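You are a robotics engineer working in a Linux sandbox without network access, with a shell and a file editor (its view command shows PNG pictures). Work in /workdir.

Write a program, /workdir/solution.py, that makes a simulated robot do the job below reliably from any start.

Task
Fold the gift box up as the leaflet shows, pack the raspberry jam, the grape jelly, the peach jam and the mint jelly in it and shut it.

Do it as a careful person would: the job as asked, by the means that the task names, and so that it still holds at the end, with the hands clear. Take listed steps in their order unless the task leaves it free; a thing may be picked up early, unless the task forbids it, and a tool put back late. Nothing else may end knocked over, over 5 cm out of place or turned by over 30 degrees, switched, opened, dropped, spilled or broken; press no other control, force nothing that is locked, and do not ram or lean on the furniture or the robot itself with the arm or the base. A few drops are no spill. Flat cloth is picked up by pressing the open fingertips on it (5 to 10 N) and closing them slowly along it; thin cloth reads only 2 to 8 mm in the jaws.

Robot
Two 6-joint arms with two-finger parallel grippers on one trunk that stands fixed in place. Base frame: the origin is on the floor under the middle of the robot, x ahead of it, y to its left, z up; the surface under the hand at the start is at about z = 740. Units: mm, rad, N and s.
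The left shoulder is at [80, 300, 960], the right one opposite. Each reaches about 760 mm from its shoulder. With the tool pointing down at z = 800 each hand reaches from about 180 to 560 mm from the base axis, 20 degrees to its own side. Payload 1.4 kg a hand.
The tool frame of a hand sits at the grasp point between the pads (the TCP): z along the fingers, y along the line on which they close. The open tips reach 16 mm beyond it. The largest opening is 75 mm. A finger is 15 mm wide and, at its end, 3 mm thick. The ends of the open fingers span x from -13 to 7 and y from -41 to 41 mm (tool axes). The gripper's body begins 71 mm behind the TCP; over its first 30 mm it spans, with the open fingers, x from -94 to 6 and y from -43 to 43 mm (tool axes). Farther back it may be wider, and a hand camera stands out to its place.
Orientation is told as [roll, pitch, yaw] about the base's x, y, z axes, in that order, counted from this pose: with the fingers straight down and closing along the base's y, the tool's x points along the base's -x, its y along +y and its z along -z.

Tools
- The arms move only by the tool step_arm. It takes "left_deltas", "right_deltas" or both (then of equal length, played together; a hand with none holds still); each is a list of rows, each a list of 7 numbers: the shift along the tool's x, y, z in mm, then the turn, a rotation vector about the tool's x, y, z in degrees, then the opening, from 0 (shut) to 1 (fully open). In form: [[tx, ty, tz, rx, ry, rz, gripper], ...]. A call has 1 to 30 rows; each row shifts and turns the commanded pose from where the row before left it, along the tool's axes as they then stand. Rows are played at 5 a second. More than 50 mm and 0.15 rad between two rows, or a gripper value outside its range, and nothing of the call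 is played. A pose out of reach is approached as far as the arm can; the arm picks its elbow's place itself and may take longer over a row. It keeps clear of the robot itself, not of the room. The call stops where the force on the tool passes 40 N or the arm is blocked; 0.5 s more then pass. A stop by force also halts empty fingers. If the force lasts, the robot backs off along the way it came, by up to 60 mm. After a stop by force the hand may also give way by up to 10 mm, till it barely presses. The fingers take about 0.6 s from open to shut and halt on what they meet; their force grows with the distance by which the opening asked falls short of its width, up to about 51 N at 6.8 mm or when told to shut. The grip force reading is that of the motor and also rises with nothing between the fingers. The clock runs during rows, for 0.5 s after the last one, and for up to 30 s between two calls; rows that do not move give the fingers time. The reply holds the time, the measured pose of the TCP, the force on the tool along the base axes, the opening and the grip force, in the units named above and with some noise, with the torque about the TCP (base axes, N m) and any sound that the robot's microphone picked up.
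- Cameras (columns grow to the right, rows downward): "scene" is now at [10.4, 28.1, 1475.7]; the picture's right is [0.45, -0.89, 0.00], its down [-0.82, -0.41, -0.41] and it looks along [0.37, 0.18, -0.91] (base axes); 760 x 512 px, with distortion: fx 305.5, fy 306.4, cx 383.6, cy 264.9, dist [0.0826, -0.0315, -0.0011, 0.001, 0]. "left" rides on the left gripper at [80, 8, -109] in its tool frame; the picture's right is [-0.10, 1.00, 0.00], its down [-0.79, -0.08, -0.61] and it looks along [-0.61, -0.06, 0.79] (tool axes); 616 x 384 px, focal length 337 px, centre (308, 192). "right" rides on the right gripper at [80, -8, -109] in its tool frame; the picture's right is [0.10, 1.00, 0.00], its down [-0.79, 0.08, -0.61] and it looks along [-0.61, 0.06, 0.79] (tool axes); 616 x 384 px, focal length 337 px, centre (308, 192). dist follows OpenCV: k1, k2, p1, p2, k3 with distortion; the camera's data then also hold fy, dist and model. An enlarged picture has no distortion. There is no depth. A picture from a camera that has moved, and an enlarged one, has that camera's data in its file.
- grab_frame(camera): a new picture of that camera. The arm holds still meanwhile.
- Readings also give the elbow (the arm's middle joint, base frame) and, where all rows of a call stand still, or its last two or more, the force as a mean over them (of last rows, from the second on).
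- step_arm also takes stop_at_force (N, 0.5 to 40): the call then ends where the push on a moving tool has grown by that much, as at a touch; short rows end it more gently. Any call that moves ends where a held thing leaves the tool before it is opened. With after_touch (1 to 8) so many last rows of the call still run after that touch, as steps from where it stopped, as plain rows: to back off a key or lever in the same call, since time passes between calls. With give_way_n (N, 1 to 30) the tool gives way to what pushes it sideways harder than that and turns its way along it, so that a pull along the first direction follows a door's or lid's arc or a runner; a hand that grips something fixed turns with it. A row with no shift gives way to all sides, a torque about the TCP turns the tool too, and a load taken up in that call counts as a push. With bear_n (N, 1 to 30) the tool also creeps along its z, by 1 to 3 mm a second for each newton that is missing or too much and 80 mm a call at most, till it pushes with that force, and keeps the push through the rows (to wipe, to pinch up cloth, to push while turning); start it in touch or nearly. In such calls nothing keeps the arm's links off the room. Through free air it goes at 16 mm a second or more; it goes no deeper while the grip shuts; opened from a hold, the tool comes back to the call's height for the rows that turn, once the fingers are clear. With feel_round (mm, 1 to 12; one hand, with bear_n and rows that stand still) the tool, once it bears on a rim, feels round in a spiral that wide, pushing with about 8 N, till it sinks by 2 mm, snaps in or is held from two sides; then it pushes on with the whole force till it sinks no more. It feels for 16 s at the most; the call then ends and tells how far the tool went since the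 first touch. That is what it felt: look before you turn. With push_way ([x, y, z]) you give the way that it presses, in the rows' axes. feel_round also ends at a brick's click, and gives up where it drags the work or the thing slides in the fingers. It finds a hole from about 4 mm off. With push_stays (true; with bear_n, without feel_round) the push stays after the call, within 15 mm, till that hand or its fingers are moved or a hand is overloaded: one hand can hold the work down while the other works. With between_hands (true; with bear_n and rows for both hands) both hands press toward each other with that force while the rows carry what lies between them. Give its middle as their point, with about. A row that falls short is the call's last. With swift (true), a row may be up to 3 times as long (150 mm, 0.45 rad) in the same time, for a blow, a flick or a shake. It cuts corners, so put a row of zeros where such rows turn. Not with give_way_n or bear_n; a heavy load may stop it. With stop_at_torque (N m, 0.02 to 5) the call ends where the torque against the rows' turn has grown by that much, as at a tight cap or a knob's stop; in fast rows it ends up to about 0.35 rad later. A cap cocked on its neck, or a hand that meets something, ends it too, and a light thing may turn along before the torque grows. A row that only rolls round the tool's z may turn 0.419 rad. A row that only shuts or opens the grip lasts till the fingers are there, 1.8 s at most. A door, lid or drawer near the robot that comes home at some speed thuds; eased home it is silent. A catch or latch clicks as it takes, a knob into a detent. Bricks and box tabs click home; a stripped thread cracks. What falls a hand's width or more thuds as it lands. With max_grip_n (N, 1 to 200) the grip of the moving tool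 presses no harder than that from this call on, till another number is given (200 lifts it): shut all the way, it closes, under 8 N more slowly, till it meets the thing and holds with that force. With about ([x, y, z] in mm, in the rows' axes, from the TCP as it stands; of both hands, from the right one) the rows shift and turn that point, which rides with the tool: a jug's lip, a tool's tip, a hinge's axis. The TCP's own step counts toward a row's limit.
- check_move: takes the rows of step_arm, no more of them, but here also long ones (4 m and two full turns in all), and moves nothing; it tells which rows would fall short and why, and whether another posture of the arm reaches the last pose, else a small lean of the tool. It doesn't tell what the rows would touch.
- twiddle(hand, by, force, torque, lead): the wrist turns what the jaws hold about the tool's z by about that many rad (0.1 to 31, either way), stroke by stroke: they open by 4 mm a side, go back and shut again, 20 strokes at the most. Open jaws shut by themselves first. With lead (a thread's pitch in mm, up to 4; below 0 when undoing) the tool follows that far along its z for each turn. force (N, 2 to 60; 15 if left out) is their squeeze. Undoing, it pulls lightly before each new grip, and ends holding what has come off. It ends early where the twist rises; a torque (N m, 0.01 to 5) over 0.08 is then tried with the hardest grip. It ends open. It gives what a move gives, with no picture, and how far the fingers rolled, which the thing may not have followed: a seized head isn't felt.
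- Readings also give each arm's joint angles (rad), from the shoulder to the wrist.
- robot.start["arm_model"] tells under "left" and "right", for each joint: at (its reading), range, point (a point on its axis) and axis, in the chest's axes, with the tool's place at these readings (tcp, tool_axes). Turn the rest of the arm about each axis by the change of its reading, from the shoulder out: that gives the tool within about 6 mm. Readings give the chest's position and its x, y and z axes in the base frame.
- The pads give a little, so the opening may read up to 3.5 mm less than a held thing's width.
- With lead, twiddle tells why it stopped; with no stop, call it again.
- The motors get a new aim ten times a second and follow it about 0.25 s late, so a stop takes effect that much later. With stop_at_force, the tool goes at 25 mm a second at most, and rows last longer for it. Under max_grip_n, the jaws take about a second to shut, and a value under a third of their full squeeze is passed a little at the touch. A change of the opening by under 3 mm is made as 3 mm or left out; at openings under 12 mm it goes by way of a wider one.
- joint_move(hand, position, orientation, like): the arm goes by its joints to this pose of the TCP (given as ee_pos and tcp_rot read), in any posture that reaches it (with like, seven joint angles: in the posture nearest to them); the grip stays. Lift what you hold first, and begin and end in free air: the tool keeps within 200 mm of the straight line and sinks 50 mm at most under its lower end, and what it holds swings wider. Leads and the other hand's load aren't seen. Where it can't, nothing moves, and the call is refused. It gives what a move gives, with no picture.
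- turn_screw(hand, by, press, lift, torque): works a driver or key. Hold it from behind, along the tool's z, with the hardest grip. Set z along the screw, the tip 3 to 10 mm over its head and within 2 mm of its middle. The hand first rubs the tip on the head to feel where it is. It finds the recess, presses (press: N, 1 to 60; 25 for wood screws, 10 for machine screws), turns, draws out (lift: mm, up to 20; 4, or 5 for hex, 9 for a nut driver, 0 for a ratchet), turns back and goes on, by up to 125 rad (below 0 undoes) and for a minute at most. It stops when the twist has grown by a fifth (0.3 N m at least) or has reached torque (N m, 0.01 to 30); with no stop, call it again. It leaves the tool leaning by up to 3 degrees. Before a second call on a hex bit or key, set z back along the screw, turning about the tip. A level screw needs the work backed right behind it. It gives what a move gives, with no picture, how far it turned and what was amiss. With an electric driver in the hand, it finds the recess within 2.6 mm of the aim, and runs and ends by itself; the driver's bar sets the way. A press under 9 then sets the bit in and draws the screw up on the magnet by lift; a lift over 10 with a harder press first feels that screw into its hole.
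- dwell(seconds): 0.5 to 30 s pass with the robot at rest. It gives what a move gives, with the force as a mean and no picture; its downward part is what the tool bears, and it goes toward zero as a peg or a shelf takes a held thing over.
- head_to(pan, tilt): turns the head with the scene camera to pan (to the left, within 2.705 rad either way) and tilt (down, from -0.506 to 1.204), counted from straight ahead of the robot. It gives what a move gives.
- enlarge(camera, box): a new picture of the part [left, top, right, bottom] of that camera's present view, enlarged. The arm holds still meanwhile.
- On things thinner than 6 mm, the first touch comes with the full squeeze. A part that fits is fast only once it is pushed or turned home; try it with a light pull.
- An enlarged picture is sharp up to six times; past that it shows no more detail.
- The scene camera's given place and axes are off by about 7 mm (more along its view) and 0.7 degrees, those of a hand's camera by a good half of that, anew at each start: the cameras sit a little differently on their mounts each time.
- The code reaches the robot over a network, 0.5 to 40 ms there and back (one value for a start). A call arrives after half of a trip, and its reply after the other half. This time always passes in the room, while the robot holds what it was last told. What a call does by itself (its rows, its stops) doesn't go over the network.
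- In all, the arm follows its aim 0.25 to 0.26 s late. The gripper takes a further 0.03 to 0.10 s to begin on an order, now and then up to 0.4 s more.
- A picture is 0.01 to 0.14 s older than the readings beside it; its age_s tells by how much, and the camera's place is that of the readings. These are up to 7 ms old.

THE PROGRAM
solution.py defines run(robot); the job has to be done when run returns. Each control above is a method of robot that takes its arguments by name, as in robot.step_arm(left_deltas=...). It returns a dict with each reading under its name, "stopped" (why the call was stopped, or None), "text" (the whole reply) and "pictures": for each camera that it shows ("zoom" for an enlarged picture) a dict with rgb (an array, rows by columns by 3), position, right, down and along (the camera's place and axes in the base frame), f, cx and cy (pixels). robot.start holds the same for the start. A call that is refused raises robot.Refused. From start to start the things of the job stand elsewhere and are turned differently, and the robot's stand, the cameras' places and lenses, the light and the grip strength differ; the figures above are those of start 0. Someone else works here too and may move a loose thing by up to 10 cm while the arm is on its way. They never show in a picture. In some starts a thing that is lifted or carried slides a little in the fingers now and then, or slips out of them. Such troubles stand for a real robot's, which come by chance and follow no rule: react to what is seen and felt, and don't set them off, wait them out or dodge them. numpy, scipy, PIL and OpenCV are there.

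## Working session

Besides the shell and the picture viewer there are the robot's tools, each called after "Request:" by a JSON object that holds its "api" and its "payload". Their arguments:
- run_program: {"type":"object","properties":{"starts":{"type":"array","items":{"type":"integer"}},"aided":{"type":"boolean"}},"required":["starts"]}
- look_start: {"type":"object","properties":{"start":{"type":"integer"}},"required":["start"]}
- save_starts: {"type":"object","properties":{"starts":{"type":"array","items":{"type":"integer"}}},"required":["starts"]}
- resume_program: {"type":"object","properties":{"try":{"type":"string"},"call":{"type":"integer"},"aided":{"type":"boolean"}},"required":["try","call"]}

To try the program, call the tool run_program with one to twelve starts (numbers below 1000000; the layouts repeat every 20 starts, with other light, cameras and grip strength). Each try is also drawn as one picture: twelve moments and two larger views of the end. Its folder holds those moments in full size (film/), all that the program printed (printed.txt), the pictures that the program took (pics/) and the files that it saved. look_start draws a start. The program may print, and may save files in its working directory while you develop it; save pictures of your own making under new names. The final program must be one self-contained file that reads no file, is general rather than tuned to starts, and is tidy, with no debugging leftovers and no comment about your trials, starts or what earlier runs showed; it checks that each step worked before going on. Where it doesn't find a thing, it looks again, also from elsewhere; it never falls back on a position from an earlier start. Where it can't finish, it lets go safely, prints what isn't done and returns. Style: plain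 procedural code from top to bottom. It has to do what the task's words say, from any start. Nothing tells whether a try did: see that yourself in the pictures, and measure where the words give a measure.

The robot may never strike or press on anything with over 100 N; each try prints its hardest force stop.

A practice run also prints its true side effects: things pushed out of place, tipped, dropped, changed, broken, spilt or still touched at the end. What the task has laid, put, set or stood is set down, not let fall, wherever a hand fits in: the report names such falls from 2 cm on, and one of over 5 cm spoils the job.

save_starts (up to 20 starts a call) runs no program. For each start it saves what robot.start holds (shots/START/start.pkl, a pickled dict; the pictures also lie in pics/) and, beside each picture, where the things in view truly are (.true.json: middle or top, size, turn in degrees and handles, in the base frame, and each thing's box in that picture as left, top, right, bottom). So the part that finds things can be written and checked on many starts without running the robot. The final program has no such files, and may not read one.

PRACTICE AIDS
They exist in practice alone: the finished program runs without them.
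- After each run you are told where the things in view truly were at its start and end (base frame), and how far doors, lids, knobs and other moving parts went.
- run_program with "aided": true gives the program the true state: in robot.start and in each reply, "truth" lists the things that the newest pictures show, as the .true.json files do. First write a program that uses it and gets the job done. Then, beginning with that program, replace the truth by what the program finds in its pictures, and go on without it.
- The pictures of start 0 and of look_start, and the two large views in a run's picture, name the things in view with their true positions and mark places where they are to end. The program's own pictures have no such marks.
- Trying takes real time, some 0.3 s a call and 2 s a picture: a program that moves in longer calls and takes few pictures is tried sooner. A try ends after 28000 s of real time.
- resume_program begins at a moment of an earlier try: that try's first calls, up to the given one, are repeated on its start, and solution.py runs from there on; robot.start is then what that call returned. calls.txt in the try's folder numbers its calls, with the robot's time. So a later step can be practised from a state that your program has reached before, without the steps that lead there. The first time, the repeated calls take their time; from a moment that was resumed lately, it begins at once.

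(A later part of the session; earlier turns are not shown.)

Request:
{"api": "run_program", "payload": {"starts": [21,23,26,27,29,31,34,35,37,38], "aided": true}}

```text
start 21: the program ran to its end; ended at 461 s after 301 calls; force stops 2, the hardest at 42 N; side effects: none; picture: runs/055_start21/film.png
truly, at the start (base frame, mm): gift box middle [386.0, -7.0, 741.0], turned -81.0 degrees; raspberry jam middle [233.0, 171.0, 761.0], turned -6.0 degrees; gift box inside top [390.0, -6.0, 743.0], turned -81.0 degrees; grape jelly middle [494.0, 248.0, 761.0], turned -177.0 degrees; peach jam middle [329.0, -286.0, 761.0], turned -62.0 degrees; mint jelly middle [290.0, -199.0, 761.0], turned -125.0 degrees; gift box right front ear middle [335.0, -154.0, 741.0], turned to -0.0 degrees (shut 90.0, open 0.0); gift box right outer wall middle [409.0, -161.0, 741.0], turned to -0.0 degrees (shut 90.0, open 0.0); gift box right wall top middle [415.0, -197.0, 741.0], turned to -0.0 degrees (shut 90.0, open 0.0); gift box right inner wall middle [420.0, -231.0, 741.0], turned to -0.0 degrees (shut 90.0, open 0.0); gift box right back ear middle [478.0, -133.0, 741.0], turned to 0.0 degrees (shut 90.0, open 0.0); gift box left front ear middle [294.0, 118.0, 741.0], turned to -0.0 degrees (shut 90.0, open 0.0); gift box left outer wall middle [363.0, 147.0, 741.0], turned to -0.0 degrees (shut 90.0, open 0.0); gift box left wall top middle [358.0, 183.0, 741.0], turned to -0.0 degrees (shut 90.0, open 0.0); gift box front wall middle [313.0, -18.0, 741.0], turned to -0.0 degrees (shut 90.0, open 0.0); gift box left inner wall middle [352.0, 217.0, 741.0], turned to -0.0 degrees (shut 90.0, open 0.0)
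truly, at the end (base frame, mm): gift box middle [259.0, 30.0, 741.0], turned -106.0 degrees; raspberry jam middle [446.0, 456.0, 761.0], turned 0.0 degrees; gift box inside top [263.0, 29.0, 743.0], turned -106.0 degrees; grape jelly middle [528.0, 321.0, 761.0], turned -176.0 degrees; peach jam middle [535.0, -315.0, 761.0], turned -64.0 degrees; mint jelly middle [534.0, -407.0, 761.0], turned -125.0 degrees; gift box left inner wall middle [321.0, 249.0, 742.0], turned to 0.1 degrees (shut 90.0, open 0.0); gift box left wall top middle [311.0, 215.0, 742.0], turned to -0.1 degrees (shut 90.0, open 0.0); gift box left front ear middle [246.0, 177.0, 770.0], turned to -0.6 degrees (shut 90.0, open 0.0); gift box right inner wall middle [197.0, -188.0, 742.0], turned to 0.4 degrees (shut 90.0, open 0.0); gift box left lid wing middle [358.0, 143.0, 842.0], turned to 1.2 degrees (shut 90.0, open 0.0); gift box left outer wall middle [301.0, 181.0, 742.0], turned to 0.0 degrees (shut 90.0, open 0.0); gift box right lid wing middle [284.0, -117.0, 842.0], turned to 1.1 degrees (shut 90.0, open 0.0); gift box left back ear middle [344.0, 150.0, 771.0], turned to -1.1 degrees (shut 90.0, open 0.0); gift box right wall top middle [207.0, -154.0, 742.0], turned to 0.4 degrees (shut 90.0, open 0.0); gift box right back ear middle [269.0, -115.0, 771.0], turned to -1.1 degrees (shut 90.0, open 0.0)
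truly, parts that move: gift box right front ear turns from 90 (shut) to 0 (open) degrees: -0 at the start, -0 to 4.3 on the way, 4.1 at the end; gift box right outer wall turns from 90 (shut) to 0 (open) degrees: -0 at the start, -0.4 to 1.6 on the way, 0 at the end; gift box right wall top turns from 90 (shut) to 0 (open) degrees: -0 at the start, -0 to 0.4 on the way, 0.4 at the end; gift box right inner wall turns from 90 (shut) to 0 (open) degrees: -0 at the start, -0 to 0.4 on the way, 0.4 at the end; gift box right back ear turns from 90 (shut) to 0 (open) degrees: 0 at the start, -1.1 to 1.4 on the way, -1.1 at the end; gift box left front ear turns from 90 (shut) to 0 (open) degrees: -0 at the start, -1 to 1.2 on the way, -0.6 at the end; gift box left outer wall turns from 90 (shut) to 0 (open) degrees: -0 at the start, -0 to 3.4 on the way, 0 at the end; gift box left wall top turns from 90 (shut) to 0 (open) degrees: -0 at the start, -0.2 to 2.9 on the way, -0.1 at the end
Stopped: couldn't slide the box into reach
Not done: turn the ears in; roll the side walls over; pack the jars; bend the lid's flaps; shut the lid

start 23: the program ran to its end; ended at 833 s after 597 calls; force stops 2, the hardest at 49 N; side effects: none; picture: runs/055_start23/film.png
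truly, at the start (base frame, mm): gift box middle [373.0, -78.0, 741.0], turned -110.0 degrees; raspberry jam middle [591.0, 128.0, 761.0], turned -79.0 degrees; gift box inside top [377.0, -79.0, 743.0], turned -110.0 degrees; grape jelly middle [482.0, 219.0, 761.0], turned 138.0 degrees; peach jam middle [539.0, -353.0, 761.0], turned 23.0 degrees; mint jelly middle [360.0, -374.0, 761.0], turned 57.0 degrees; gift box right outer wall middle [320.0, -224.0, 741.0], turned to -0.0 degrees (shut 90.0, open 0.0); gift box right wall top middle [307.0, -258.0, 741.0], turned to -0.0 degrees (shut 90.0, open 0.0); gift box right back ear middle [394.0, -232.0, 741.0], turned to 0.0 degrees (shut 90.0, open 0.0); gift box right front ear middle [258.0, -183.0, 741.0], turned to -0.0 degrees (shut 90.0, open 0.0); gift box right inner wall middle [295.0, -291.0, 741.0], turned to -0.0 degrees (shut 90.0, open 0.0); gift box right lid wing middle [463.0, -254.0, 741.0], turned to 0.0 degrees (shut 90.0, open 0.0); gift box back wall middle [443.0, -103.0, 741.0], turned to -0.0 degrees (shut 90.0, open 0.0); gift box front wall middle [304.0, -53.0, 741.0], turned to -0.0 degrees (shut 90.0, open 0.0); gift box lid middle [511.0, -128.0, 741.0], turned to -0.0 degrees (shut 90.0, open 0.0); gift box tuck flap middle [575.0, -152.0, 741.0], turned to -0.0 degrees (shut 90.0, open 0.0)
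truly, at the end (base frame, mm): gift box middle [399.0, 12.0, 741.0], turned -89.0 degrees; gift box left wall top middle [397.0, 132.0, 806.0], turned to 93.3 degrees (shut 90.0, open 0.0); gift box left front ear middle [373.0, 132.0, 772.0], turned to 89.3 degrees (shut 90.0, open 0.0); gift box left outer wall middle [397.0, 135.0, 774.0], turned to 89.6 degrees (shut 90.0, open 0.0); gift box left inner wall middle [397.0, 128.0, 774.0], turned to 86.1 degrees (shut 90.0, open 0.0); gift box left lid wing middle [400.0, 123.0, 782.0], turned to 92.0 degrees (shut 90.0, open 0.0); gift box right wall top middle [400.0, -108.0, 806.0], turned to 94.0 degrees (shut 90.0, open 0.0); gift box right front ear middle [376.0, -108.0, 772.0], turned to 89.3 degrees (shut 90.0, open 0.0); gift box right outer wall middle [400.0, -112.0, 774.0], turned to 89.6 degrees (shut 90.0, open 0.0); gift box right inner wall middle [400.0, -104.0, 774.0], turned to 85.3 degrees (shut 90.0, open 0.0); gift box right lid wing middle [403.0, -99.0, 782.0], turned to 93.5 degrees (shut 90.0, open 0.0)
truly, parts that move: gift box right outer wall turns from 90 (shut) to 0 (open) degrees: -0 at the start, -0 to 90.4 on the way, 89.6 at the end; gift box right wall top turns from 90 (shut) to 0 (open) degrees: -0 at the start, -0 to 99.7 on the way, 94 at the end; gift box right back ear turns from 90 (shut) to 0 (open) degrees: 0 at the start, -1.3 to 141.9 on the way, 89.3 at the end; gift box right front ear turns from 90 (shut) to 0 (open) degrees: -0 at the start, -1.5 to 143.5 on the way, 89.3 at the end; gift box right inner wall turns from 90 (shut) to 0 (open) degrees: -0 at the start, -0 to 109.8 on the way, 85.3 at the end; gift box right lid wing turns from 90 (shut) to 0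 (open) degrees: 0 at the start, 0 to 161.8 on the way, 93.5 at the end; gift box back wall turns from 90 (shut) to 0 (open) degrees: -0 at the start, -0 to 91.2 on the way, 91.2 at the end; gift box front wall turns from 90 (shut) to 0 (open) degrees: -0 at the start, -0 to 135.3 on the way, 89.2 at the end
The box is folded, packed and shut.

start 26: the program ran to its end; ended at 776 s after 539 calls; force stops 0; side effects: none; picture: runs/055_start26/film.png
truly, at the start (base frame, mm): gift box middle [290.0, -7.0, 741.0], turned -73.0 degrees; raspberry jam middle [471.0, 367.0, 761.0], turned 112.0 degrees; gift box inside top [294.0, -6.0, 743.0], turned -73.0 degrees; grape jelly middle [318.0, 366.0, 761.0], turned 137.0 degrees; peach jam middle [308.0, -328.0, 761.0], turned -141.0 degrees; mint jelly middle [514.0, -288.0, 761.0], turned 169.0 degrees; gift box left lid wing middle [389.0, 165.0, 741.0], turned to 0.0 degrees (shut 90.0, open 0.0); gift box left back ear middle [319.0, 146.0, 741.0], turned to 0.0 degrees (shut 90.0, open 0.0); gift box left outer wall middle [245.0, 142.0, 741.0], turned to -0.0 degrees (shut 90.0, open 0.0); gift box left wall top middle [234.0, 177.0, 741.0], turned to -0.0 degrees (shut 90.0, open 0.0); gift box left inner wall middle [224.0, 210.0, 741.0], turned to -0.0 degrees (shut 90.0, open 0.0); gift box lid middle [430.0, 36.0, 741.0], turned to -0.0 degrees (shut 90.0, open 0.0); gift box back wall middle [361.0, 15.0, 741.0], turned to -0.0 degrees (shut 90.0, open 0.0); gift box right outer wall middle [336.0, -156.0, 741.0], turned to -0.0 degrees (shut 90.0, open 0.0); gift box right front ear middle [262.0, -160.0, 741.0], turned to -0.0 degrees (shut 90.0, open 0.0); gift box right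 wall top middle [346.0, -190.0, 741.0], turned to -0.0 degrees (shut 90.0, open 0.0)
truly, at the end (base frame, mm): gift box middle [407.0, -4.0, 741.0], turned -88.0 degrees; gift box right wall top middle [411.0, -125.0, 806.0], turned to 91.5 degrees (shut 90.0, open 0.0); gift box right front ear middle [386.0, -125.0, 772.0], turned to 89.3 degrees (shut 90.0, open 0.0); gift box left wall top middle [404.0, 116.0, 806.0], turned to 93.9 degrees (shut 90.0, open 0.0); gift box right outer wall middle [411.0, -128.0, 774.0], turned to 89.6 degrees (shut 90.0, open 0.0); gift box left front ear middle [380.0, 115.0, 772.0], turned to 89.3 degrees (shut 90.0, open 0.0); gift box right inner wall middle [410.0, -121.0, 775.0], turned to 87.9 degrees (shut 90.0, open 0.0); gift box right lid wing middle [413.0, -115.0, 782.0], turned to 93.3 degrees (shut 90.0, open 0.0); gift box left outer wall middle [404.0, 119.0, 774.0], turned to 89.6 degrees (shut 90.0, open 0.0); gift box left inner wall middle [404.0, 112.0, 774.0], turned to 85.5 degrees (shut 90.0, open 0.0); gift box left lid wing middle [407.0, 106.0, 782.0], turned to 93.1 degrees (shut 90.0, open 0.0)
truly, parts that move: gift box left lid wing turns from 90 (shut) to 0 (open) degrees: 0 at the start, 0 to 161.8 on the way, 93.1 at the end; gift box left back ear turns from 90 (shut) to 0 (open) degrees: 0 at the start, -4.6 to 147.7 on the way, 89.3 at the end; gift box left outer wall turns from 90 (shut) to 0 (open) degrees: -0 at the start, -0 to 90.4 on the way, 89.6 at the end; gift box left wall top turns from 90 (shut) to 0 (open) degrees: -0 at the start, -0.3 to 99.8 on the way, 93.9 at the end; gift box left inner wall turns from 90 (shut) to 0 (open) degrees: -0 at the start, -0 to 110.7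 on the way, 85.5 at the end; gift box lid turns from 90 (shut) to 0 (open) degrees: -0 at the start, -1 to 91.5 on the way, 91.4 at the end; gift box back wall turns from 90 (shut) to 0 (open) degrees: -0 at the start, -0 to 91.2 on the way, 91.2 at the end; gift box right outer wall turns from 90 (shut) to 0 (open) degrees: -0 at the start, -0 to 90.4 on the way, 89.6 at the end
The box is folded, packed and shut.

start 27: the program ran to its end; ended at 882 s after 623 calls; force stops 1, the hardest at 47 N; side effects: none; picture: runs/055_start27/film.png
truly, at the start (base frame, mm): gift box middle [282.0, 65.0, 741.0], turned -102.0 degrees; raspberry jam middle [348.0, 387.0, 761.0], turned 171.0 degrees; gift box inside top [286.0, 64.0, 743.0], turned -102.0 degrees; grape jelly middle [305.0, 500.0, 761.0], turned 26.0 degrees; peach jam middle [377.0, -333.0, 761.0], turned 11.0 degrees; mint jelly middle [436.0, -209.0, 761.0], turned -59.0 degrees; gift box right back ear middle [325.0, -85.0, 741.0], turned to 0.0 degrees (shut 90.0, open 0.0); gift box right outer wall middle [251.0, -88.0, 741.0], turned to -0.0 degrees (shut 90.0, open 0.0); gift box right lid wing middle [397.0, -97.0, 741.0], turned to 0.0 degrees (shut 90.0, open 0.0); gift box right wall top middle [243.0, -123.0, 741.0], turned to -0.0 degrees (shut 90.0, open 0.0); gift box left wall top middle [321.0, 252.0, 741.0], turned to -0.0 degrees (shut 90.0, open 0.0); gift box right inner wall middle [236.0, -158.0, 741.0], turned to -0.0 degrees (shut 90.0, open 0.0); gift box left inner wall middle [328.0, 287.0, 741.0], turned to -0.0 degrees (shut 90.0, open 0.0); gift box left outer wall middle [314.0, 217.0, 741.0], turned to -0.0 degrees (shut 90.0, open 0.0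); gift box back wall middle [355.0, 50.0, 741.0], turned to -0.0 degrees (shut 90.0, open 0.0); gift box left front ear middle [239.0, 214.0, 741.0], turned to -0.0 degrees (shut 90.0, open 0.0)
truly, at the end (base frame, mm): gift box middle [400.0, 6.0, 741.0], turned -91.0 degrees; raspberry jam middle [412.0, 86.0, 764.0], turned -147.0 degrees; gift box inside top [404.0, 6.0, 743.0], turned -91.0 degrees; grape jelly middle [413.0, 41.0, 764.0], turned 71.0 degrees; peach jam middle [412.0, -6.0, 764.0], turned -4.0 degrees; mint jelly middle [411.0, -58.0, 764.0], turned -56.0 degrees; gift box left wall top middle [403.0, 127.0, 806.0], turned to 91.6 degrees (shut 90.0, open 0.0); gift box right wall top middle [398.0, -114.0, 806.0], turned to 92.0 degrees (shut 90.0, open 0.0); gift box left lid wing middle [422.0, 117.0, 845.0], turned to 93.3 degrees (shut 90.0, open 0.0); gift box left front ear middle [379.0, 127.0, 772.0], turned to 89.3 degrees (shut 90.0, open 0.0); gift box right lid wing middle [418.0, -105.0, 845.0], turned to 93.4 degrees (shut 90.0, open 0.0); gift box right front ear middle [374.0, -113.0, 772.0], turned to 89.3 degrees (shut 90.0, open 0.0); gift box left outer wall middle [403.0, 130.0, 774.0], turned to 89.6 degrees (shut 90.0, open 0.0); gift box right outer wall middle [398.0, -117.0, 774.0], turned to 89.6 degrees (shut 90.0, open 0.0); gift box left inner wall middle [402.0, 123.0, 775.0], turned to 87.7 degrees (shut 90.0, open 0.0); gift box right inner wall middle [398.0, -110.0, 775.0], turned to 87.3 degrees (shut 90.0, open 0.0)
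truly, parts that move: gift box right back ear turns from 90 (shut) to 0 (open) degrees: 0 at the start, -1.3 to 142.4 on the way, 89.3 at the end; gift box right outer wall turns from 90 (shut) to 0 (open) degrees: -0 at the start, -0 to 90.4 on the way, 89.6 at the end; gift box right lid wing turns from 90 (shut) to 0 (open) degrees: 0 at the start, 0 to 162.7 on the way, 93.4 at the end; gift box right wall top turns from 90 (shut) to 0 (open) degrees: -0 at the start, -0 to 99.5 on the way, 92 at the end; gift box left wall top turns from 90 (shut) to 0 (open) degrees: -0 at the start, -0.2 to 99.9 on the way, 91.6 at the end; gift box right inner wall turns from 90 (shut) to 0 (open) degrees: -0 at the start, -0 to 108.8 on the way, 87.3 at the end; gift box left inner wall turns from 90 (shut) to 0 (open) degrees: -0 at the start, -0 to 110 on the way, 87.7 at the end; gift box left outer wall turns from 90 (shut) to 0 (open) degrees: -0 at the start, -0 to 90.4 on the way, 89.6 at the end
Stopped: couldn't slide the box into reach
Not done: shut the lid

start 29: the program ran to its end; ended at 911 s after 607 calls; force stops 3, the hardest at 50 N; side effects: none; picture: runs/055_start29/film.png
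truly, at the start (base frame, mm): gift box middle [389.0, 67.0, 741.0], turned -74.0 degrees; raspberry jam middle [259.0, 283.0, 761.0], turned -52.0 degrees; gift box inside top [393.0, 68.0, 743.0], turned -74.0 degrees; grape jelly middle [449.0, 300.0, 761.0], turned 99.0 degrees; peach jam middle [538.0, -291.0, 761.0], turned 78.0 degrees; mint jelly middle [446.0, -301.0, 761.0], turned 61.0 degrees; gift box left outer wall middle [347.0, 218.0, 741.0], turned to -0.0 degrees (shut 90.0, open 0.0); gift box right front ear middle [357.0, -85.0, 741.0], turned to -0.0 degrees (shut 90.0, open 0.0); gift box left wall top middle [338.0, 252.0, 741.0], turned to -0.0 degrees (shut 90.0, open 0.0); gift box left front ear middle [283.0, 181.0, 741.0], turned to -0.0 degrees (shut 90.0, open 0.0); gift box left back ear middle [422.0, 219.0, 741.0], turned to 0.0 degrees (shut 90.0, open 0.0); gift box left inner wall middle [328.0, 286.0, 741.0], turned to -0.0 degrees (shut 90.0, open 0.0); gift box right outer wall middle [431.0, -83.0, 741.0], turned to -0.0 degrees (shut 90.0, open 0.0); gift box right wall top middle [441.0, -118.0, 741.0], turned to -0.0 degrees (shut 90.0, open 0.0); gift box front wall middle [318.0, 47.0, 741.0], turned to -0.0 degrees (shut 90.0, open 0.0); gift box right inner wall middle [450.0, -151.0, 741.0], turned to -0.0 degrees (shut 90.0, open 0.0)
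truly, at the end (base frame, mm): gift box middle [405.0, 7.0, 741.0], turned -89.0 degrees; gift box left wall top middle [403.0, 128.0, 806.0], turned to 92.4 degrees (shut 90.0, open 0.0); gift box left front ear middle [379.0, 127.0, 772.0], turned to 89.3 degrees (shut 90.0, open 0.0); gift box left outer wall middle [403.0, 131.0, 774.0], turned to 89.6 degrees (shut 90.0, open 0.0); gift box right wall top middle [407.0, -113.0, 806.0], turned to 94.1 degrees (shut 90.0, open 0.0); gift box left inner wall middle [403.0, 124.0, 775.0], turned to 86.9 degrees (shut 90.0, open 0.0); gift box right front ear middle [383.0, -113.0, 772.0], turned to 89.3 degrees (shut 90.0, open 0.0); gift box left lid wing middle [406.0, 119.0, 782.0], turned to 91.8 degrees (shut 90.0, open 0.0); gift box right outer wall middle [407.0, -116.0, 774.0], turned to 89.6 degrees (shut 90.0, open 0.0); gift box right inner wall middle [407.0, -109.0, 774.0], turned to 85.3 degrees (shut 90.0, open 0.0); gift box right lid wing middle [410.0, -103.0, 782.0], turned to 93.8 degrees (shut 90.0, open 0.0)
truly, parts that move: gift box left outer wall turns from 90 (shut) to 0 (open) degrees: -0 at the start, -0 to 90.4 on the way, 89.6 at the end; gift box right front ear turns from 90 (shut) to 0 (open) degrees: -0 at the start, -0.1 to 147 on the way, 89.3 at the end; gift box left wall top turns from 90 (shut) to 0 (open) degrees: -0 at the start, -0.3 to 100 on the way, 92.4 at the end; gift box left front ear turns from 90 (shut) to 0 (open) degrees: -0 at the start, -0.6 to 148.4 on the way, 89.3 at the end; gift box left back ear turns from 90 (shut) to 0 (open) degrees: 0 at the start, -4.6 to 147.2 on the way, 89.3 at the end; gift box left inner wall turns from 90 (shut) to 0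 (open) degrees: -0 at the start, -0.1 to 108.6 on the way, 86.9 at the end; gift box right outer wall turns from 90 (shut) to 0 (open) degrees: -0 at the start, -0.2 to 90.4 on the way, 89.6 at the end; gift box right wall top turns from 90 (shut) to 0 (open) degrees: -0 at the start, -0 to 100 on the way, 94.1 at the end
The box is folded, packed and shut.

start 31: the program ran to its end; ended at 313 s after 248 calls; force stops 4, the hardest at 46 N; side effects: none; picture: runs/055_start31/film.png
truly, at the start (base frame, mm): gift box middle [297.0, -20.0, 741.0], turned -98.0 degrees; raspberry jam middle [389.0, 228.0, 761.0], turned 102.0 degrees; gift box inside top [301.0, -20.0, 743.0], turned -98.0 degrees; peach jam middle [276.0, -370.0, 761.0], turned -20.0 degrees; mint jelly middle [447.0, -240.0, 761.0], turned -94.0 degrees; gift box right back ear middle [350.0, -166.0, 741.0], turned to 0.0 degrees (shut 90.0, open 0.0); gift box left outer wall middle [318.0, 135.0, 741.0], turned to -0.0 degrees (shut 90.0, open 0.0); gift box left wall top middle [323.0, 170.0, 741.0], turned to -0.0 degrees (shut 90.0, open 0.0); gift box right lid wing middle [423.0, -173.0, 741.0], turned to 0.0 degrees (shut 90.0, open 0.0); gift box left front ear middle [244.0, 127.0, 741.0], turned to -0.0 degrees (shut 90.0, open 0.0); gift box left back ear middle [387.0, 107.0, 741.0], turned to 0.0 degrees (shut 90.0, open 0.0); gift box right outer wall middle [277.0, -174.0, 741.0], turned to -0.0 degrees (shut 90.0, open 0.0); gift box right wall top middle [272.0, -210.0, 741.0], turned to -0.0 degrees (shut 90.0, open 0.0); gift box left inner wall middle [328.0, 205.0, 741.0], turned to -0.0 degrees (shut 90.0, open 0.0); gift box right inner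 wall middle [267.0, -244.0, 741.0], turned to -0.0 degrees (shut 90.0, open 0.0); gift box front wall middle [224.0, -10.0, 741.0], turned to -0.0 degrees (shut 90.0, open 0.0)
truly, at the end (base frame, mm): gift box middle [317.0, -8.0, 742.0], turned -91.0 degrees; raspberry jam middle [497.0, 444.0, 761.0], turned 102.0 degrees; gift box inside top [321.0, -8.0, 743.0], turned -91.0 degrees; grape jelly middle [536.0, 307.0, 761.0], turned 38.0 degrees; peach jam middle [340.0, -446.0, 761.0], turned -20.0 degrees; mint jelly middle [534.0, -343.0, 761.0], turned -94.0 degrees; gift box right inner wall middle [312.0, -234.0, 742.0], turned to -0.0 degrees (shut 90.0, open 0.0); gift box left inner wall middle [322.0, 219.0, 742.0], turned to -0.0 degrees (shut 90.0, open 0.0); gift box right wall top middle [313.0, -200.0, 742.0], turned to 0.1 degrees (shut 90.0, open 0.0); gift box left wall top middle [321.0, 184.0, 742.0], turned to 0.1 degrees (shut 90.0, open 0.0); gift box right outer wall middle [313.0, -164.0, 742.0], turned to 0.0 degrees (shut 90.0, open 0.0); gift box right front ear middle [242.0, -144.0, 745.0], turned to 0.0 degrees (shut 90.0, open 0.0); gift box left outer wall middle [320.0, 148.0, 742.0], turned to 0.1 degrees (shut 90.0, open 0.0); gift box left front ear middle [248.0, 132.0, 745.0], turned to 0.0 degrees (shut 90.0, open 0.0); gift box right back ear middle [386.0, -147.0, 742.0], turned to 0.0 degrees (shut 90.0, open 0.0); gift box left back ear middle [392.0, 128.0, 742.0], turned to 0.0 degrees (shut 90.0, open 0.0)
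truly, parts that move: gift box right back ear turns from 90 (shut) to 0 (open) degrees: 0 at the start, 0 to 0 on the way, 0 at the end; gift box left outer wall turns from 90 (shut) to 0 (open) degrees: -0 at the start, -0 to 0.1 on the way, 0.1 at the end; gift box left wall top turns from 90 (shut) to 0 (open) degrees: -0 at the start, -0 to 0.1 on the way, 0.1 at the end; gift box right lid wing turns from 90 (shut) to 0 (open) degrees: 0 at the start, 0 to 0 on the way, 0 at the end; gift box left front ear turns from 90 (shut) to 0 (open) degrees: -0 at the start, -0 to -0 on the way, 0 at the end; gift box left back ear turns from 90 (shut) to 0 (open) degrees: 0 at the start, 0 to 0 on the way, 0 at the end; gift box right outer wall turns from 90 (shut) to 0 (open) degrees: -0 at the start, -0 to -0 on the way, 0 at the end; gift box right wall top turns from 90 (shut) to 0 (open) degrees: -0 at the start, -0 to 0.1 on the way, 0.1 at the end
Stopped: couldn't raise the front wall
Not done: raise the front and back walls; turn the ears in; roll the side walls over; pack the jars; bend the lid's flaps; shut the lid

start 34: the program ran to its end; ended at 893 s after 598 calls; force stops 1, the hardest at 40 N; side effects: none; picture: runs/055_start34/film.png
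truly, at the start (base frame, mm): gift box middle [249.0, 4.0, 741.0], turned -90.0 degrees; raspberry jam middle [377.0, 286.0, 761.0], turned -110.0 degrees; gift box inside top [253.0, 4.0, 743.0], turned -90.0 degrees; grape jelly middle [468.0, 369.0, 761.0], turned -137.0 degrees; peach jam middle [262.0, -307.0, 761.0], turned 82.0 degrees; mint jelly middle [375.0, -251.0, 761.0], turned 91.0 degrees; gift box left back ear middle [321.0, 141.0, 741.0], turned to 0.0 degrees (shut 90.0, open 0.0); gift box left wall top middle [250.0, 196.0, 741.0], turned to -0.0 degrees (shut 90.0, open 0.0); gift box left lid wing middle [394.0, 138.0, 741.0], turned to 0.0 degrees (shut 90.0, open 0.0); gift box left inner wall middle [250.0, 231.0, 741.0], turned to -0.0 degrees (shut 90.0, open 0.0); gift box left outer wall middle [249.0, 160.0, 741.0], turned to -0.0 degrees (shut 90.0, open 0.0); gift box left front ear middle [177.0, 142.0, 741.0], turned to -0.0 degrees (shut 90.0, open 0.0); gift box right outer wall middle [248.0, -152.0, 741.0], turned to -0.0 degrees (shut 90.0, open 0.0); gift box right back ear middle [320.0, -134.0, 741.0], turned to 0.0 degrees (shut 90.0, open 0.0); gift box right front ear middle [176.0, -133.0, 741.0], turned to -0.0 degrees (shut 90.0, open 0.0); gift box back wall middle [323.0, 4.0, 741.0], turned to -0.0 degrees (shut 90.0, open 0.0)
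truly, at the end (base frame, mm): gift box middle [399.0, 4.0, 741.0], turned -89.0 degrees; raspberry jam middle [404.0, 82.0, 764.0], turned -64.0 degrees; gift box inside top [403.0, 4.0, 743.0], turned -89.0 degrees; grape jelly middle [410.0, 37.0, 764.0], turned -134.0 degrees; peach jam middle [407.0, -11.0, 764.0], turned 38.0 degrees; mint jelly middle [415.0, -65.0, 764.0], turned 92.0 degrees; gift box right wall top middle [402.0, -116.0, 806.0], turned to 93.0 degrees (shut 90.0, open 0.0); gift box left wall top middle [396.0, 124.0, 806.0], turned to 93.3 degrees (shut 90.0, open 0.0); gift box right lid wing middle [422.0, -106.0, 845.0], turned to 92.8 degrees (shut 90.0, open 0.0); gift box right front ear middle [378.0, -116.0, 772.0], turned to 89.3 degrees (shut 90.0, open 0.0); gift box left lid wing middle [417.0, 116.0, 845.0], turned to 92.6 degrees (shut 90.0, open 0.0); gift box left front ear middle [373.0, 124.0, 772.0], turned to 89.3 degrees (shut 90.0, open 0.0); gift box right outer wall middle [402.0, -119.0, 774.0], turned to 89.6 degrees (shut 90.0, open 0.0); gift box left outer wall middle [396.0, 128.0, 774.0], turned to 89.6 degrees (shut 90.0, open 0.0); gift box right inner wall middle [402.0, -112.0, 775.0], turned to 86.4 degrees (shut 90.0, open 0.0); gift box left inner wall middle [396.0, 121.0, 774.0], turned to 86.1 degrees (shut 90.0, open 0.0)
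truly, parts that move: gift box left back ear turns from 90 (shut) to 0 (open) degrees: 0 at the start, -5.3 to 144.7 on the way, 89.3 at the end; gift box left wall top turns from 90 (shut) to 0 (open) degrees: -0 at the start, -0.4 to 99.6 on the way, 93.3 at the end; gift box left lid wing turns from 90 (shut) to 0 (open) degrees: 0 at the start, 0 to 161 on the way, 92.6 at the end; gift box left inner wall turns from 90 (shut) to 0 (open) degrees: -0 at the start, -0 to 110 on the way, 86.1 at the end; gift box left outer wall turns from 90 (shut) to 0 (open) degrees: -0 at the start, -0 to 90.4 on the way, 89.6 at the end; gift box left front ear turns from 90 (shut) to 0 (open) degrees: -0 at the start, -1.6 to 147.8 on the way, 89.3 at the end; gift box right outer wall turns from 90 (shut) to 0 (open) degrees: -0 at the start, -0 to 90.4 on the way, 89.6 at the end; gift box right back ear turns from 90 (shut) to 0 (open) degrees: 0 at the start, -1.1 to 141.5 on the way, 89.3 at the end
Stopped: couldn't slide the box into reach
Not done: shut the lid

start 35: the program ran to its end; ended at 801 s after 554 calls; force stops 1, the hardest at 40 N; side effects: none; picture: runs/055_start35/film.png
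truly, at the start (base frame, mm): gift box middle [329.0, 17.0, 741.0], turned -72.0 degrees; raspberry jam middle [534.0, 340.0, 761.0], turned 168.0 degrees; gift box inside top [333.0, 18.0, 743.0], turned -72.0 degrees; grape jelly middle [340.0, 365.0, 761.0], turned -9.0 degrees; peach jam middle [577.0, -140.0, 761.0], turned -146.0 degrees; mint jelly middle [504.0, -181.0, 761.0], turned 70.0 degrees; gift box right inner wall middle [398.0, -199.0, 741.0], turned to -0.0 degrees (shut 90.0, open 0.0); gift box right wall top middle [388.0, -166.0, 741.0], turned to -0.0 degrees (shut 90.0, open 0.0); gift box right front ear middle [302.0, -137.0, 741.0], turned to -0.0 degrees (shut 90.0, open 0.0); gift box right outer wall middle [377.0, -132.0, 741.0], turned to -0.0 degrees (shut 90.0, open 0.0); gift box left inner wall middle [259.0, 233.0, 741.0], turned to -0.0 degrees (shut 90.0, open 0.0); gift box left wall top middle [270.0, 199.0, 741.0], turned to -0.0 degrees (shut 90.0, open 0.0); gift box right back ear middle [440.0, -92.0, 741.0], turned to 0.0 degrees (shut 90.0, open 0.0); gift box left outer wall middle [281.0, 165.0, 741.0], turned to -0.0 degrees (shut 90.0, open 0.0); gift box left back ear middle [355.0, 170.0, 741.0], turned to 0.0 degrees (shut 90.0, open 0.0)
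truly, at the end (base frame, mm): gift box middle [403.0, -3.0, 741.0], turned -92.0 degrees; gift box right wall top middle [400.0, -124.0, 807.0], turned to 90.3 degrees (shut 90.0, open 0.0); gift box right front ear middle [375.0, -123.0, 772.0], turned to 89.3 degrees (shut 90.0, open 0.0); gift box left wall top middle [406.0, 117.0, 806.0], turned to 91.7 degrees (shut 90.0, open 0.0); gift box left front ear middle [382.0, 117.0, 772.0], turned to 89.3 degrees (shut 90.0, open 0.0); gift box right outer wall middle [399.0, -127.0, 774.0], turned to 89.6 degrees (shut 90.0, open 0.0); gift box right inner wall middle [400.0, -120.0, 775.0], turned to 89.1 degrees (shut 90.0, open 0.0); gift box left outer wall middle [406.0, 120.0, 774.0], turned to 89.6 degrees (shut 90.0, open 0.0); gift box right lid wing middle [403.0, -115.0, 782.0], turned to 92.2 degrees (shut 90.0, open 0.0); gift box left inner wall middle [406.0, 113.0, 775.0], turned to 87.7 degrees (shut 90.0, open 0.0); gift box left lid wing middle [408.0, 108.0, 782.0], turned to 91.8 degrees (shut 90.0, open 0.0)
truly, parts that move: gift box right inner wall turns from 90 (shut) to 0 (open) degrees: -0 at the start, -0 to 107.6 on the way, 89.1 at the end; gift box right wall top turns from 90 (shut) to 0 (open) degrees: -0 at the start, -0 to 99.9 on the way, 90.3 at the end; gift box right front ear turns from 90 (shut) to 0 (open) degrees: -0 at the start, -2.2 to 145.9 on the way, 89.3 at the end; gift box right outer wall turns from 90 (shut) to 0 (open) degrees: -0 at the start, -0.1 to 90.4 on the way, 89.6 at the end; gift box left inner wall turns from 90 (shut) to 0 (open) degrees: -0 at the start, -0 to 111.6 on the way, 87.7 at the end; gift box left wall top turns from 90 (shut)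 to 0 (open) degrees: -0 at the start, -0.3 to 99.9 on the way, 91.7 at the end; gift box right back ear turns from 90 (shut) to 0 (open) degrees: 0 at the start, -1.1 to 141.7 on the way, 89.3 at the end; gift box left outer wall turns from 90 (shut) to 0 (open) degrees: -0 at the start, -0 to 90.4 on the way, 89.6 at the end
The box is folded, packed and shut.

start 37: the program ran to its end; ended at 768 s after 524 calls; force stops 0; side effects: none; picture: runs/055_start37/film.png
truly, at the start (base frame, mm): gift box middle [283.0, 57.0, 741.0], turned -111.0 degrees; raspberry jam middle [447.0, 472.0, 761.0], turned -40.0 degrees; gift box inside top [286.0, 55.0, 743.0], turned -111.0 degrees; grape jelly middle [342.0, 517.0, 761.0], turned 149.0 degrees; peach jam middle [295.0, -252.0, 761.0], turned 63.0 degrees; mint jelly middle [529.0, -60.0, 761.0], turned -118.0 degrees; gift box right outer wall middle [226.0, -89.0, 741.0], turned to -0.0 degrees (shut 90.0, open 0.0); gift box back wall middle [352.0, 30.0, 741.0], turned to -0.0 degrees (shut 90.0, open 0.0); gift box right back ear middle [300.0, -98.0, 741.0], turned to 0.0 degrees (shut 90.0, open 0.0); gift box front wall middle [214.0, 84.0, 741.0], turned to -0.0 degrees (shut 90.0, open 0.0); gift box right front ear middle [165.0, -45.0, 741.0], turned to -0.0 degrees (shut 90.0, open 0.0); gift box right wall top middle [213.0, -122.0, 741.0], turned to -0.0 degrees (shut 90.0, open 0.0); gift box left front ear middle [266.0, 211.0, 741.0], turned to -0.0 degrees (shut 90.0, open 0.0); gift box left wall top middle [353.0, 235.0, 741.0], turned to -0.0 degrees (shut 90.0, open 0.0); gift box left outer wall middle [340.0, 202.0, 741.0], turned to -0.0 degrees (shut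 90.0, open 0.0); gift box left inner wall middle [365.0, 268.0, 741.0], turned to -0.0 degrees (shut 90.0, open 0.0)
truly, at the end (base frame, mm): gift box middle [395.0, 1.0, 741.0], turned -91.0 degrees; gift box left wall top middle [397.0, 121.0, 807.0], turned to 89.8 degrees (shut 90.0, open 0.0); gift box left front ear middle [373.0, 121.0, 772.0], turned to 89.3 degrees (shut 90.0, open 0.0); gift box left outer wall middle [397.0, 124.0, 774.0], turned to 89.6 degrees (shut 90.0, open 0.0); gift box right wall top middle [394.0, -120.0, 806.0], turned to 94.3 degrees (shut 90.0, open 0.0); gift box left inner wall middle [397.0, 117.0, 775.0], turned to 89.6 degrees (shut 90.0, open 0.0); gift box left lid wing middle [399.0, 111.0, 782.0], turned to 93.7 degrees (shut 90.0, open 0.0); gift box right front ear middle [370.0, -119.0, 772.0], turned to 89.3 degrees (shut 90.0, open 0.0); gift box right outer wall middle [394.0, -123.0, 774.0], turned to 89.6 degrees (shut 90.0, open 0.0); gift box right inner wall middle [394.0, -116.0, 774.0], turned to 85.0 degrees (shut 90.0, open 0.0); gift box right lid wing middle [397.0, -110.0, 782.0], turned to 92.8 degrees (shut 90.0, open 0.0)
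truly, parts that move: gift box right outer wall turns from 90 (shut) to 0 (open) degrees: -0 at the start, -0.4 to 90.4 on the way, 89.6 at the end; gift box back wall turns from 90 (shut) to 0 (open) degrees: -0 at the start, -0 to 104 on the way, 91.2 at the end; gift box right back ear turns from 90 (shut) to 0 (open) degrees: 0 at the start, -1.1 to 145.6 on the way, 89.3 at the end; gift box front wall turns from 90 (shut) to 0 (open) degrees: -0 at the start, -0 to 133.7 on the way, 89.2 at the end; gift box right front ear turns from 90 (shut) to 0 (open) degrees: -0 at the start, -0.1 to 145.4 on the way, 89.3 at the end; gift box right wall top turns from 90 (shut) to 0 (open) degrees: -0 at the start, -0 to 99.8 on the way, 94.3 at the end; gift box left front ear turns from 90 (shut) to 0 (open) degrees: -0 at the start, -0.1 to 149.7 on the way, 89.3 at the end; gift box left wall top turns from 90 (shut) to 0 (open) degrees: -0 at the start, -0.3 to 99.7 on the way, 89.8 at the end
The box is folded, packed and shut.

start 38: the program ran to its end; ended at 254 s after 192 calls; force stops 0; side effects: none; picture: runs/055_start38/film.png
truly, at the start (base frame, mm): gift box middle [300.0, 162.0, 741.0], turned -91.0 degrees; raspberry jam middle [387.0, 352.0, 761.0], turned -160.0 degrees; gift box inside top [304.0, 162.0, 743.0], turned -91.0 degrees; grape jelly middle [511.0, 353.0, 761.0], turned 175.0 degrees; peach jam middle [490.0, -99.0, 761.0], turned 167.0 degrees; mint jelly middle [365.0, -235.0, 761.0], turned -36.0 degrees; gift box right wall top middle [299.0, -30.0, 741.0], turned to -0.0 degrees (shut 90.0, open 0.0); gift box right outer wall middle [299.0, 6.0, 741.0], turned to -0.0 degrees (shut 90.0, open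 0.0); gift box right inner wall middle [298.0, -65.0, 741.0], turned to -0.0 degrees (shut 90.0, open 0.0); gift box right front ear middle [227.0, 25.0, 741.0], turned to -0.0 degrees (shut 90.0, open 0.0); gift box right back ear middle [371.0, 23.0, 741.0], turned to 0.0 degrees (shut 90.0, open 0.0); gift box left outer wall middle [302.0, 318.0, 741.0], turned to -0.0 degrees (shut 90.0, open 0.0); gift box left back ear middle [374.0, 299.0, 741.0], turned to 0.0 degrees (shut 90.0, open 0.0); gift box left front ear middle [230.0, 300.0, 741.0], turned to -0.0 degrees (shut 90.0, open 0.0); gift box left wall top middle [302.0, 354.0, 741.0], turned to -0.0 degrees (shut 90.0, open 0.0); gift box back wall middle [375.0, 161.0, 741.0], turned to -0.0 degrees (shut 90.0, open 0.0)
truly, at the end (base frame, mm): gift box middle [332.0, 5.0, 742.0], turned -90.0 degrees; raspberry jam middle [463.0, 447.0, 761.0], turned -160.0 degrees; gift box inside top [336.0, 5.0, 743.0], turned -90.0 degrees; grape jelly middle [538.0, 357.0, 761.0], turned 175.0 degrees; peach jam middle [621.0, -329.0, 761.0], turned 167.0 degrees; mint jelly middle [531.0, -315.0, 761.0], turned -36.0 degrees; gift box left inner wall middle [332.0, 232.0, 742.0], turned to -0.0 degrees (shut 90.0, open 0.0); gift box right inner wall middle [332.0, -222.0, 742.0], turned to 0.1 degrees (shut 90.0, open 0.0); gift box left wall top middle [332.0, 197.0, 742.0], turned to 0.0 degrees (shut 90.0, open 0.0); gift box right wall top middle [332.0, -187.0, 742.0], turned to 0.0 degrees (shut 90.0, open 0.0); gift box left outer wall middle [332.0, 161.0, 742.0], turned to 0.0 degrees (shut 90.0, open 0.0); gift box left front ear middle [260.0, 143.0, 742.0], turned to 0.0 degrees (shut 90.0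, open 0.0); gift box right outer wall middle [332.0, -151.0, 742.0], turned to -0.0 degrees (shut 90.0, open 0.0); gift box right front ear middle [260.0, -133.0, 742.0], turned to 0.0 degrees (shut 90.0, open 0.0); gift box left back ear middle [404.0, 143.0, 742.0], turned to 0.0 degrees (shut 90.0, open 0.0); gift box right back ear middle [404.0, -133.0, 742.0], turned to 0.0 degrees (shut 90.0, open 0.0)
truly, parts that move: gift box right wall top turns from 90 (shut) to 0 (open) degrees: -0 at the start, -0 to 0.2 on the way, 0 at the end; gift box right outer wall turns from 90 (shut) to 0 (open) degrees: -0 at the start, -0 to -0 on the way, -0 at the end; gift box right inner wall turns from 90 (shut) to 0 (open) degrees: -0 at the start, -0 to 0.1 on the way, 0.1 at the end; gift box right front ear turns from 90 (shut) to 0 (open) degrees: -0 at the start, -0 to -0 on the way, 0 at the end; gift box right back ear turns from 90 (shut) to 0 (open) degrees: 0 at the start, 0 to 0 on the way, 0 at the end; gift box left outer wall turns from 90 (shut) to 0 (open) degrees: -0 at the start, -0 to -0 on the way, 0 at the end; gift box left back ear turns from 90 (shut) to 0 (open) degrees: 0 at the start, 0 to 0 on the way, 0 at the end; gift box left front ear turns from 90 (shut) to 0 (open) degrees: -0 at the start, -0 to -0 on the way, 0 at the end
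Stopped: couldn't raise the front wall
Not done: raise the front and back walls; turn the ears in; roll the side walls over; pack the jars; bend the lid's flaps; shut the lid
```

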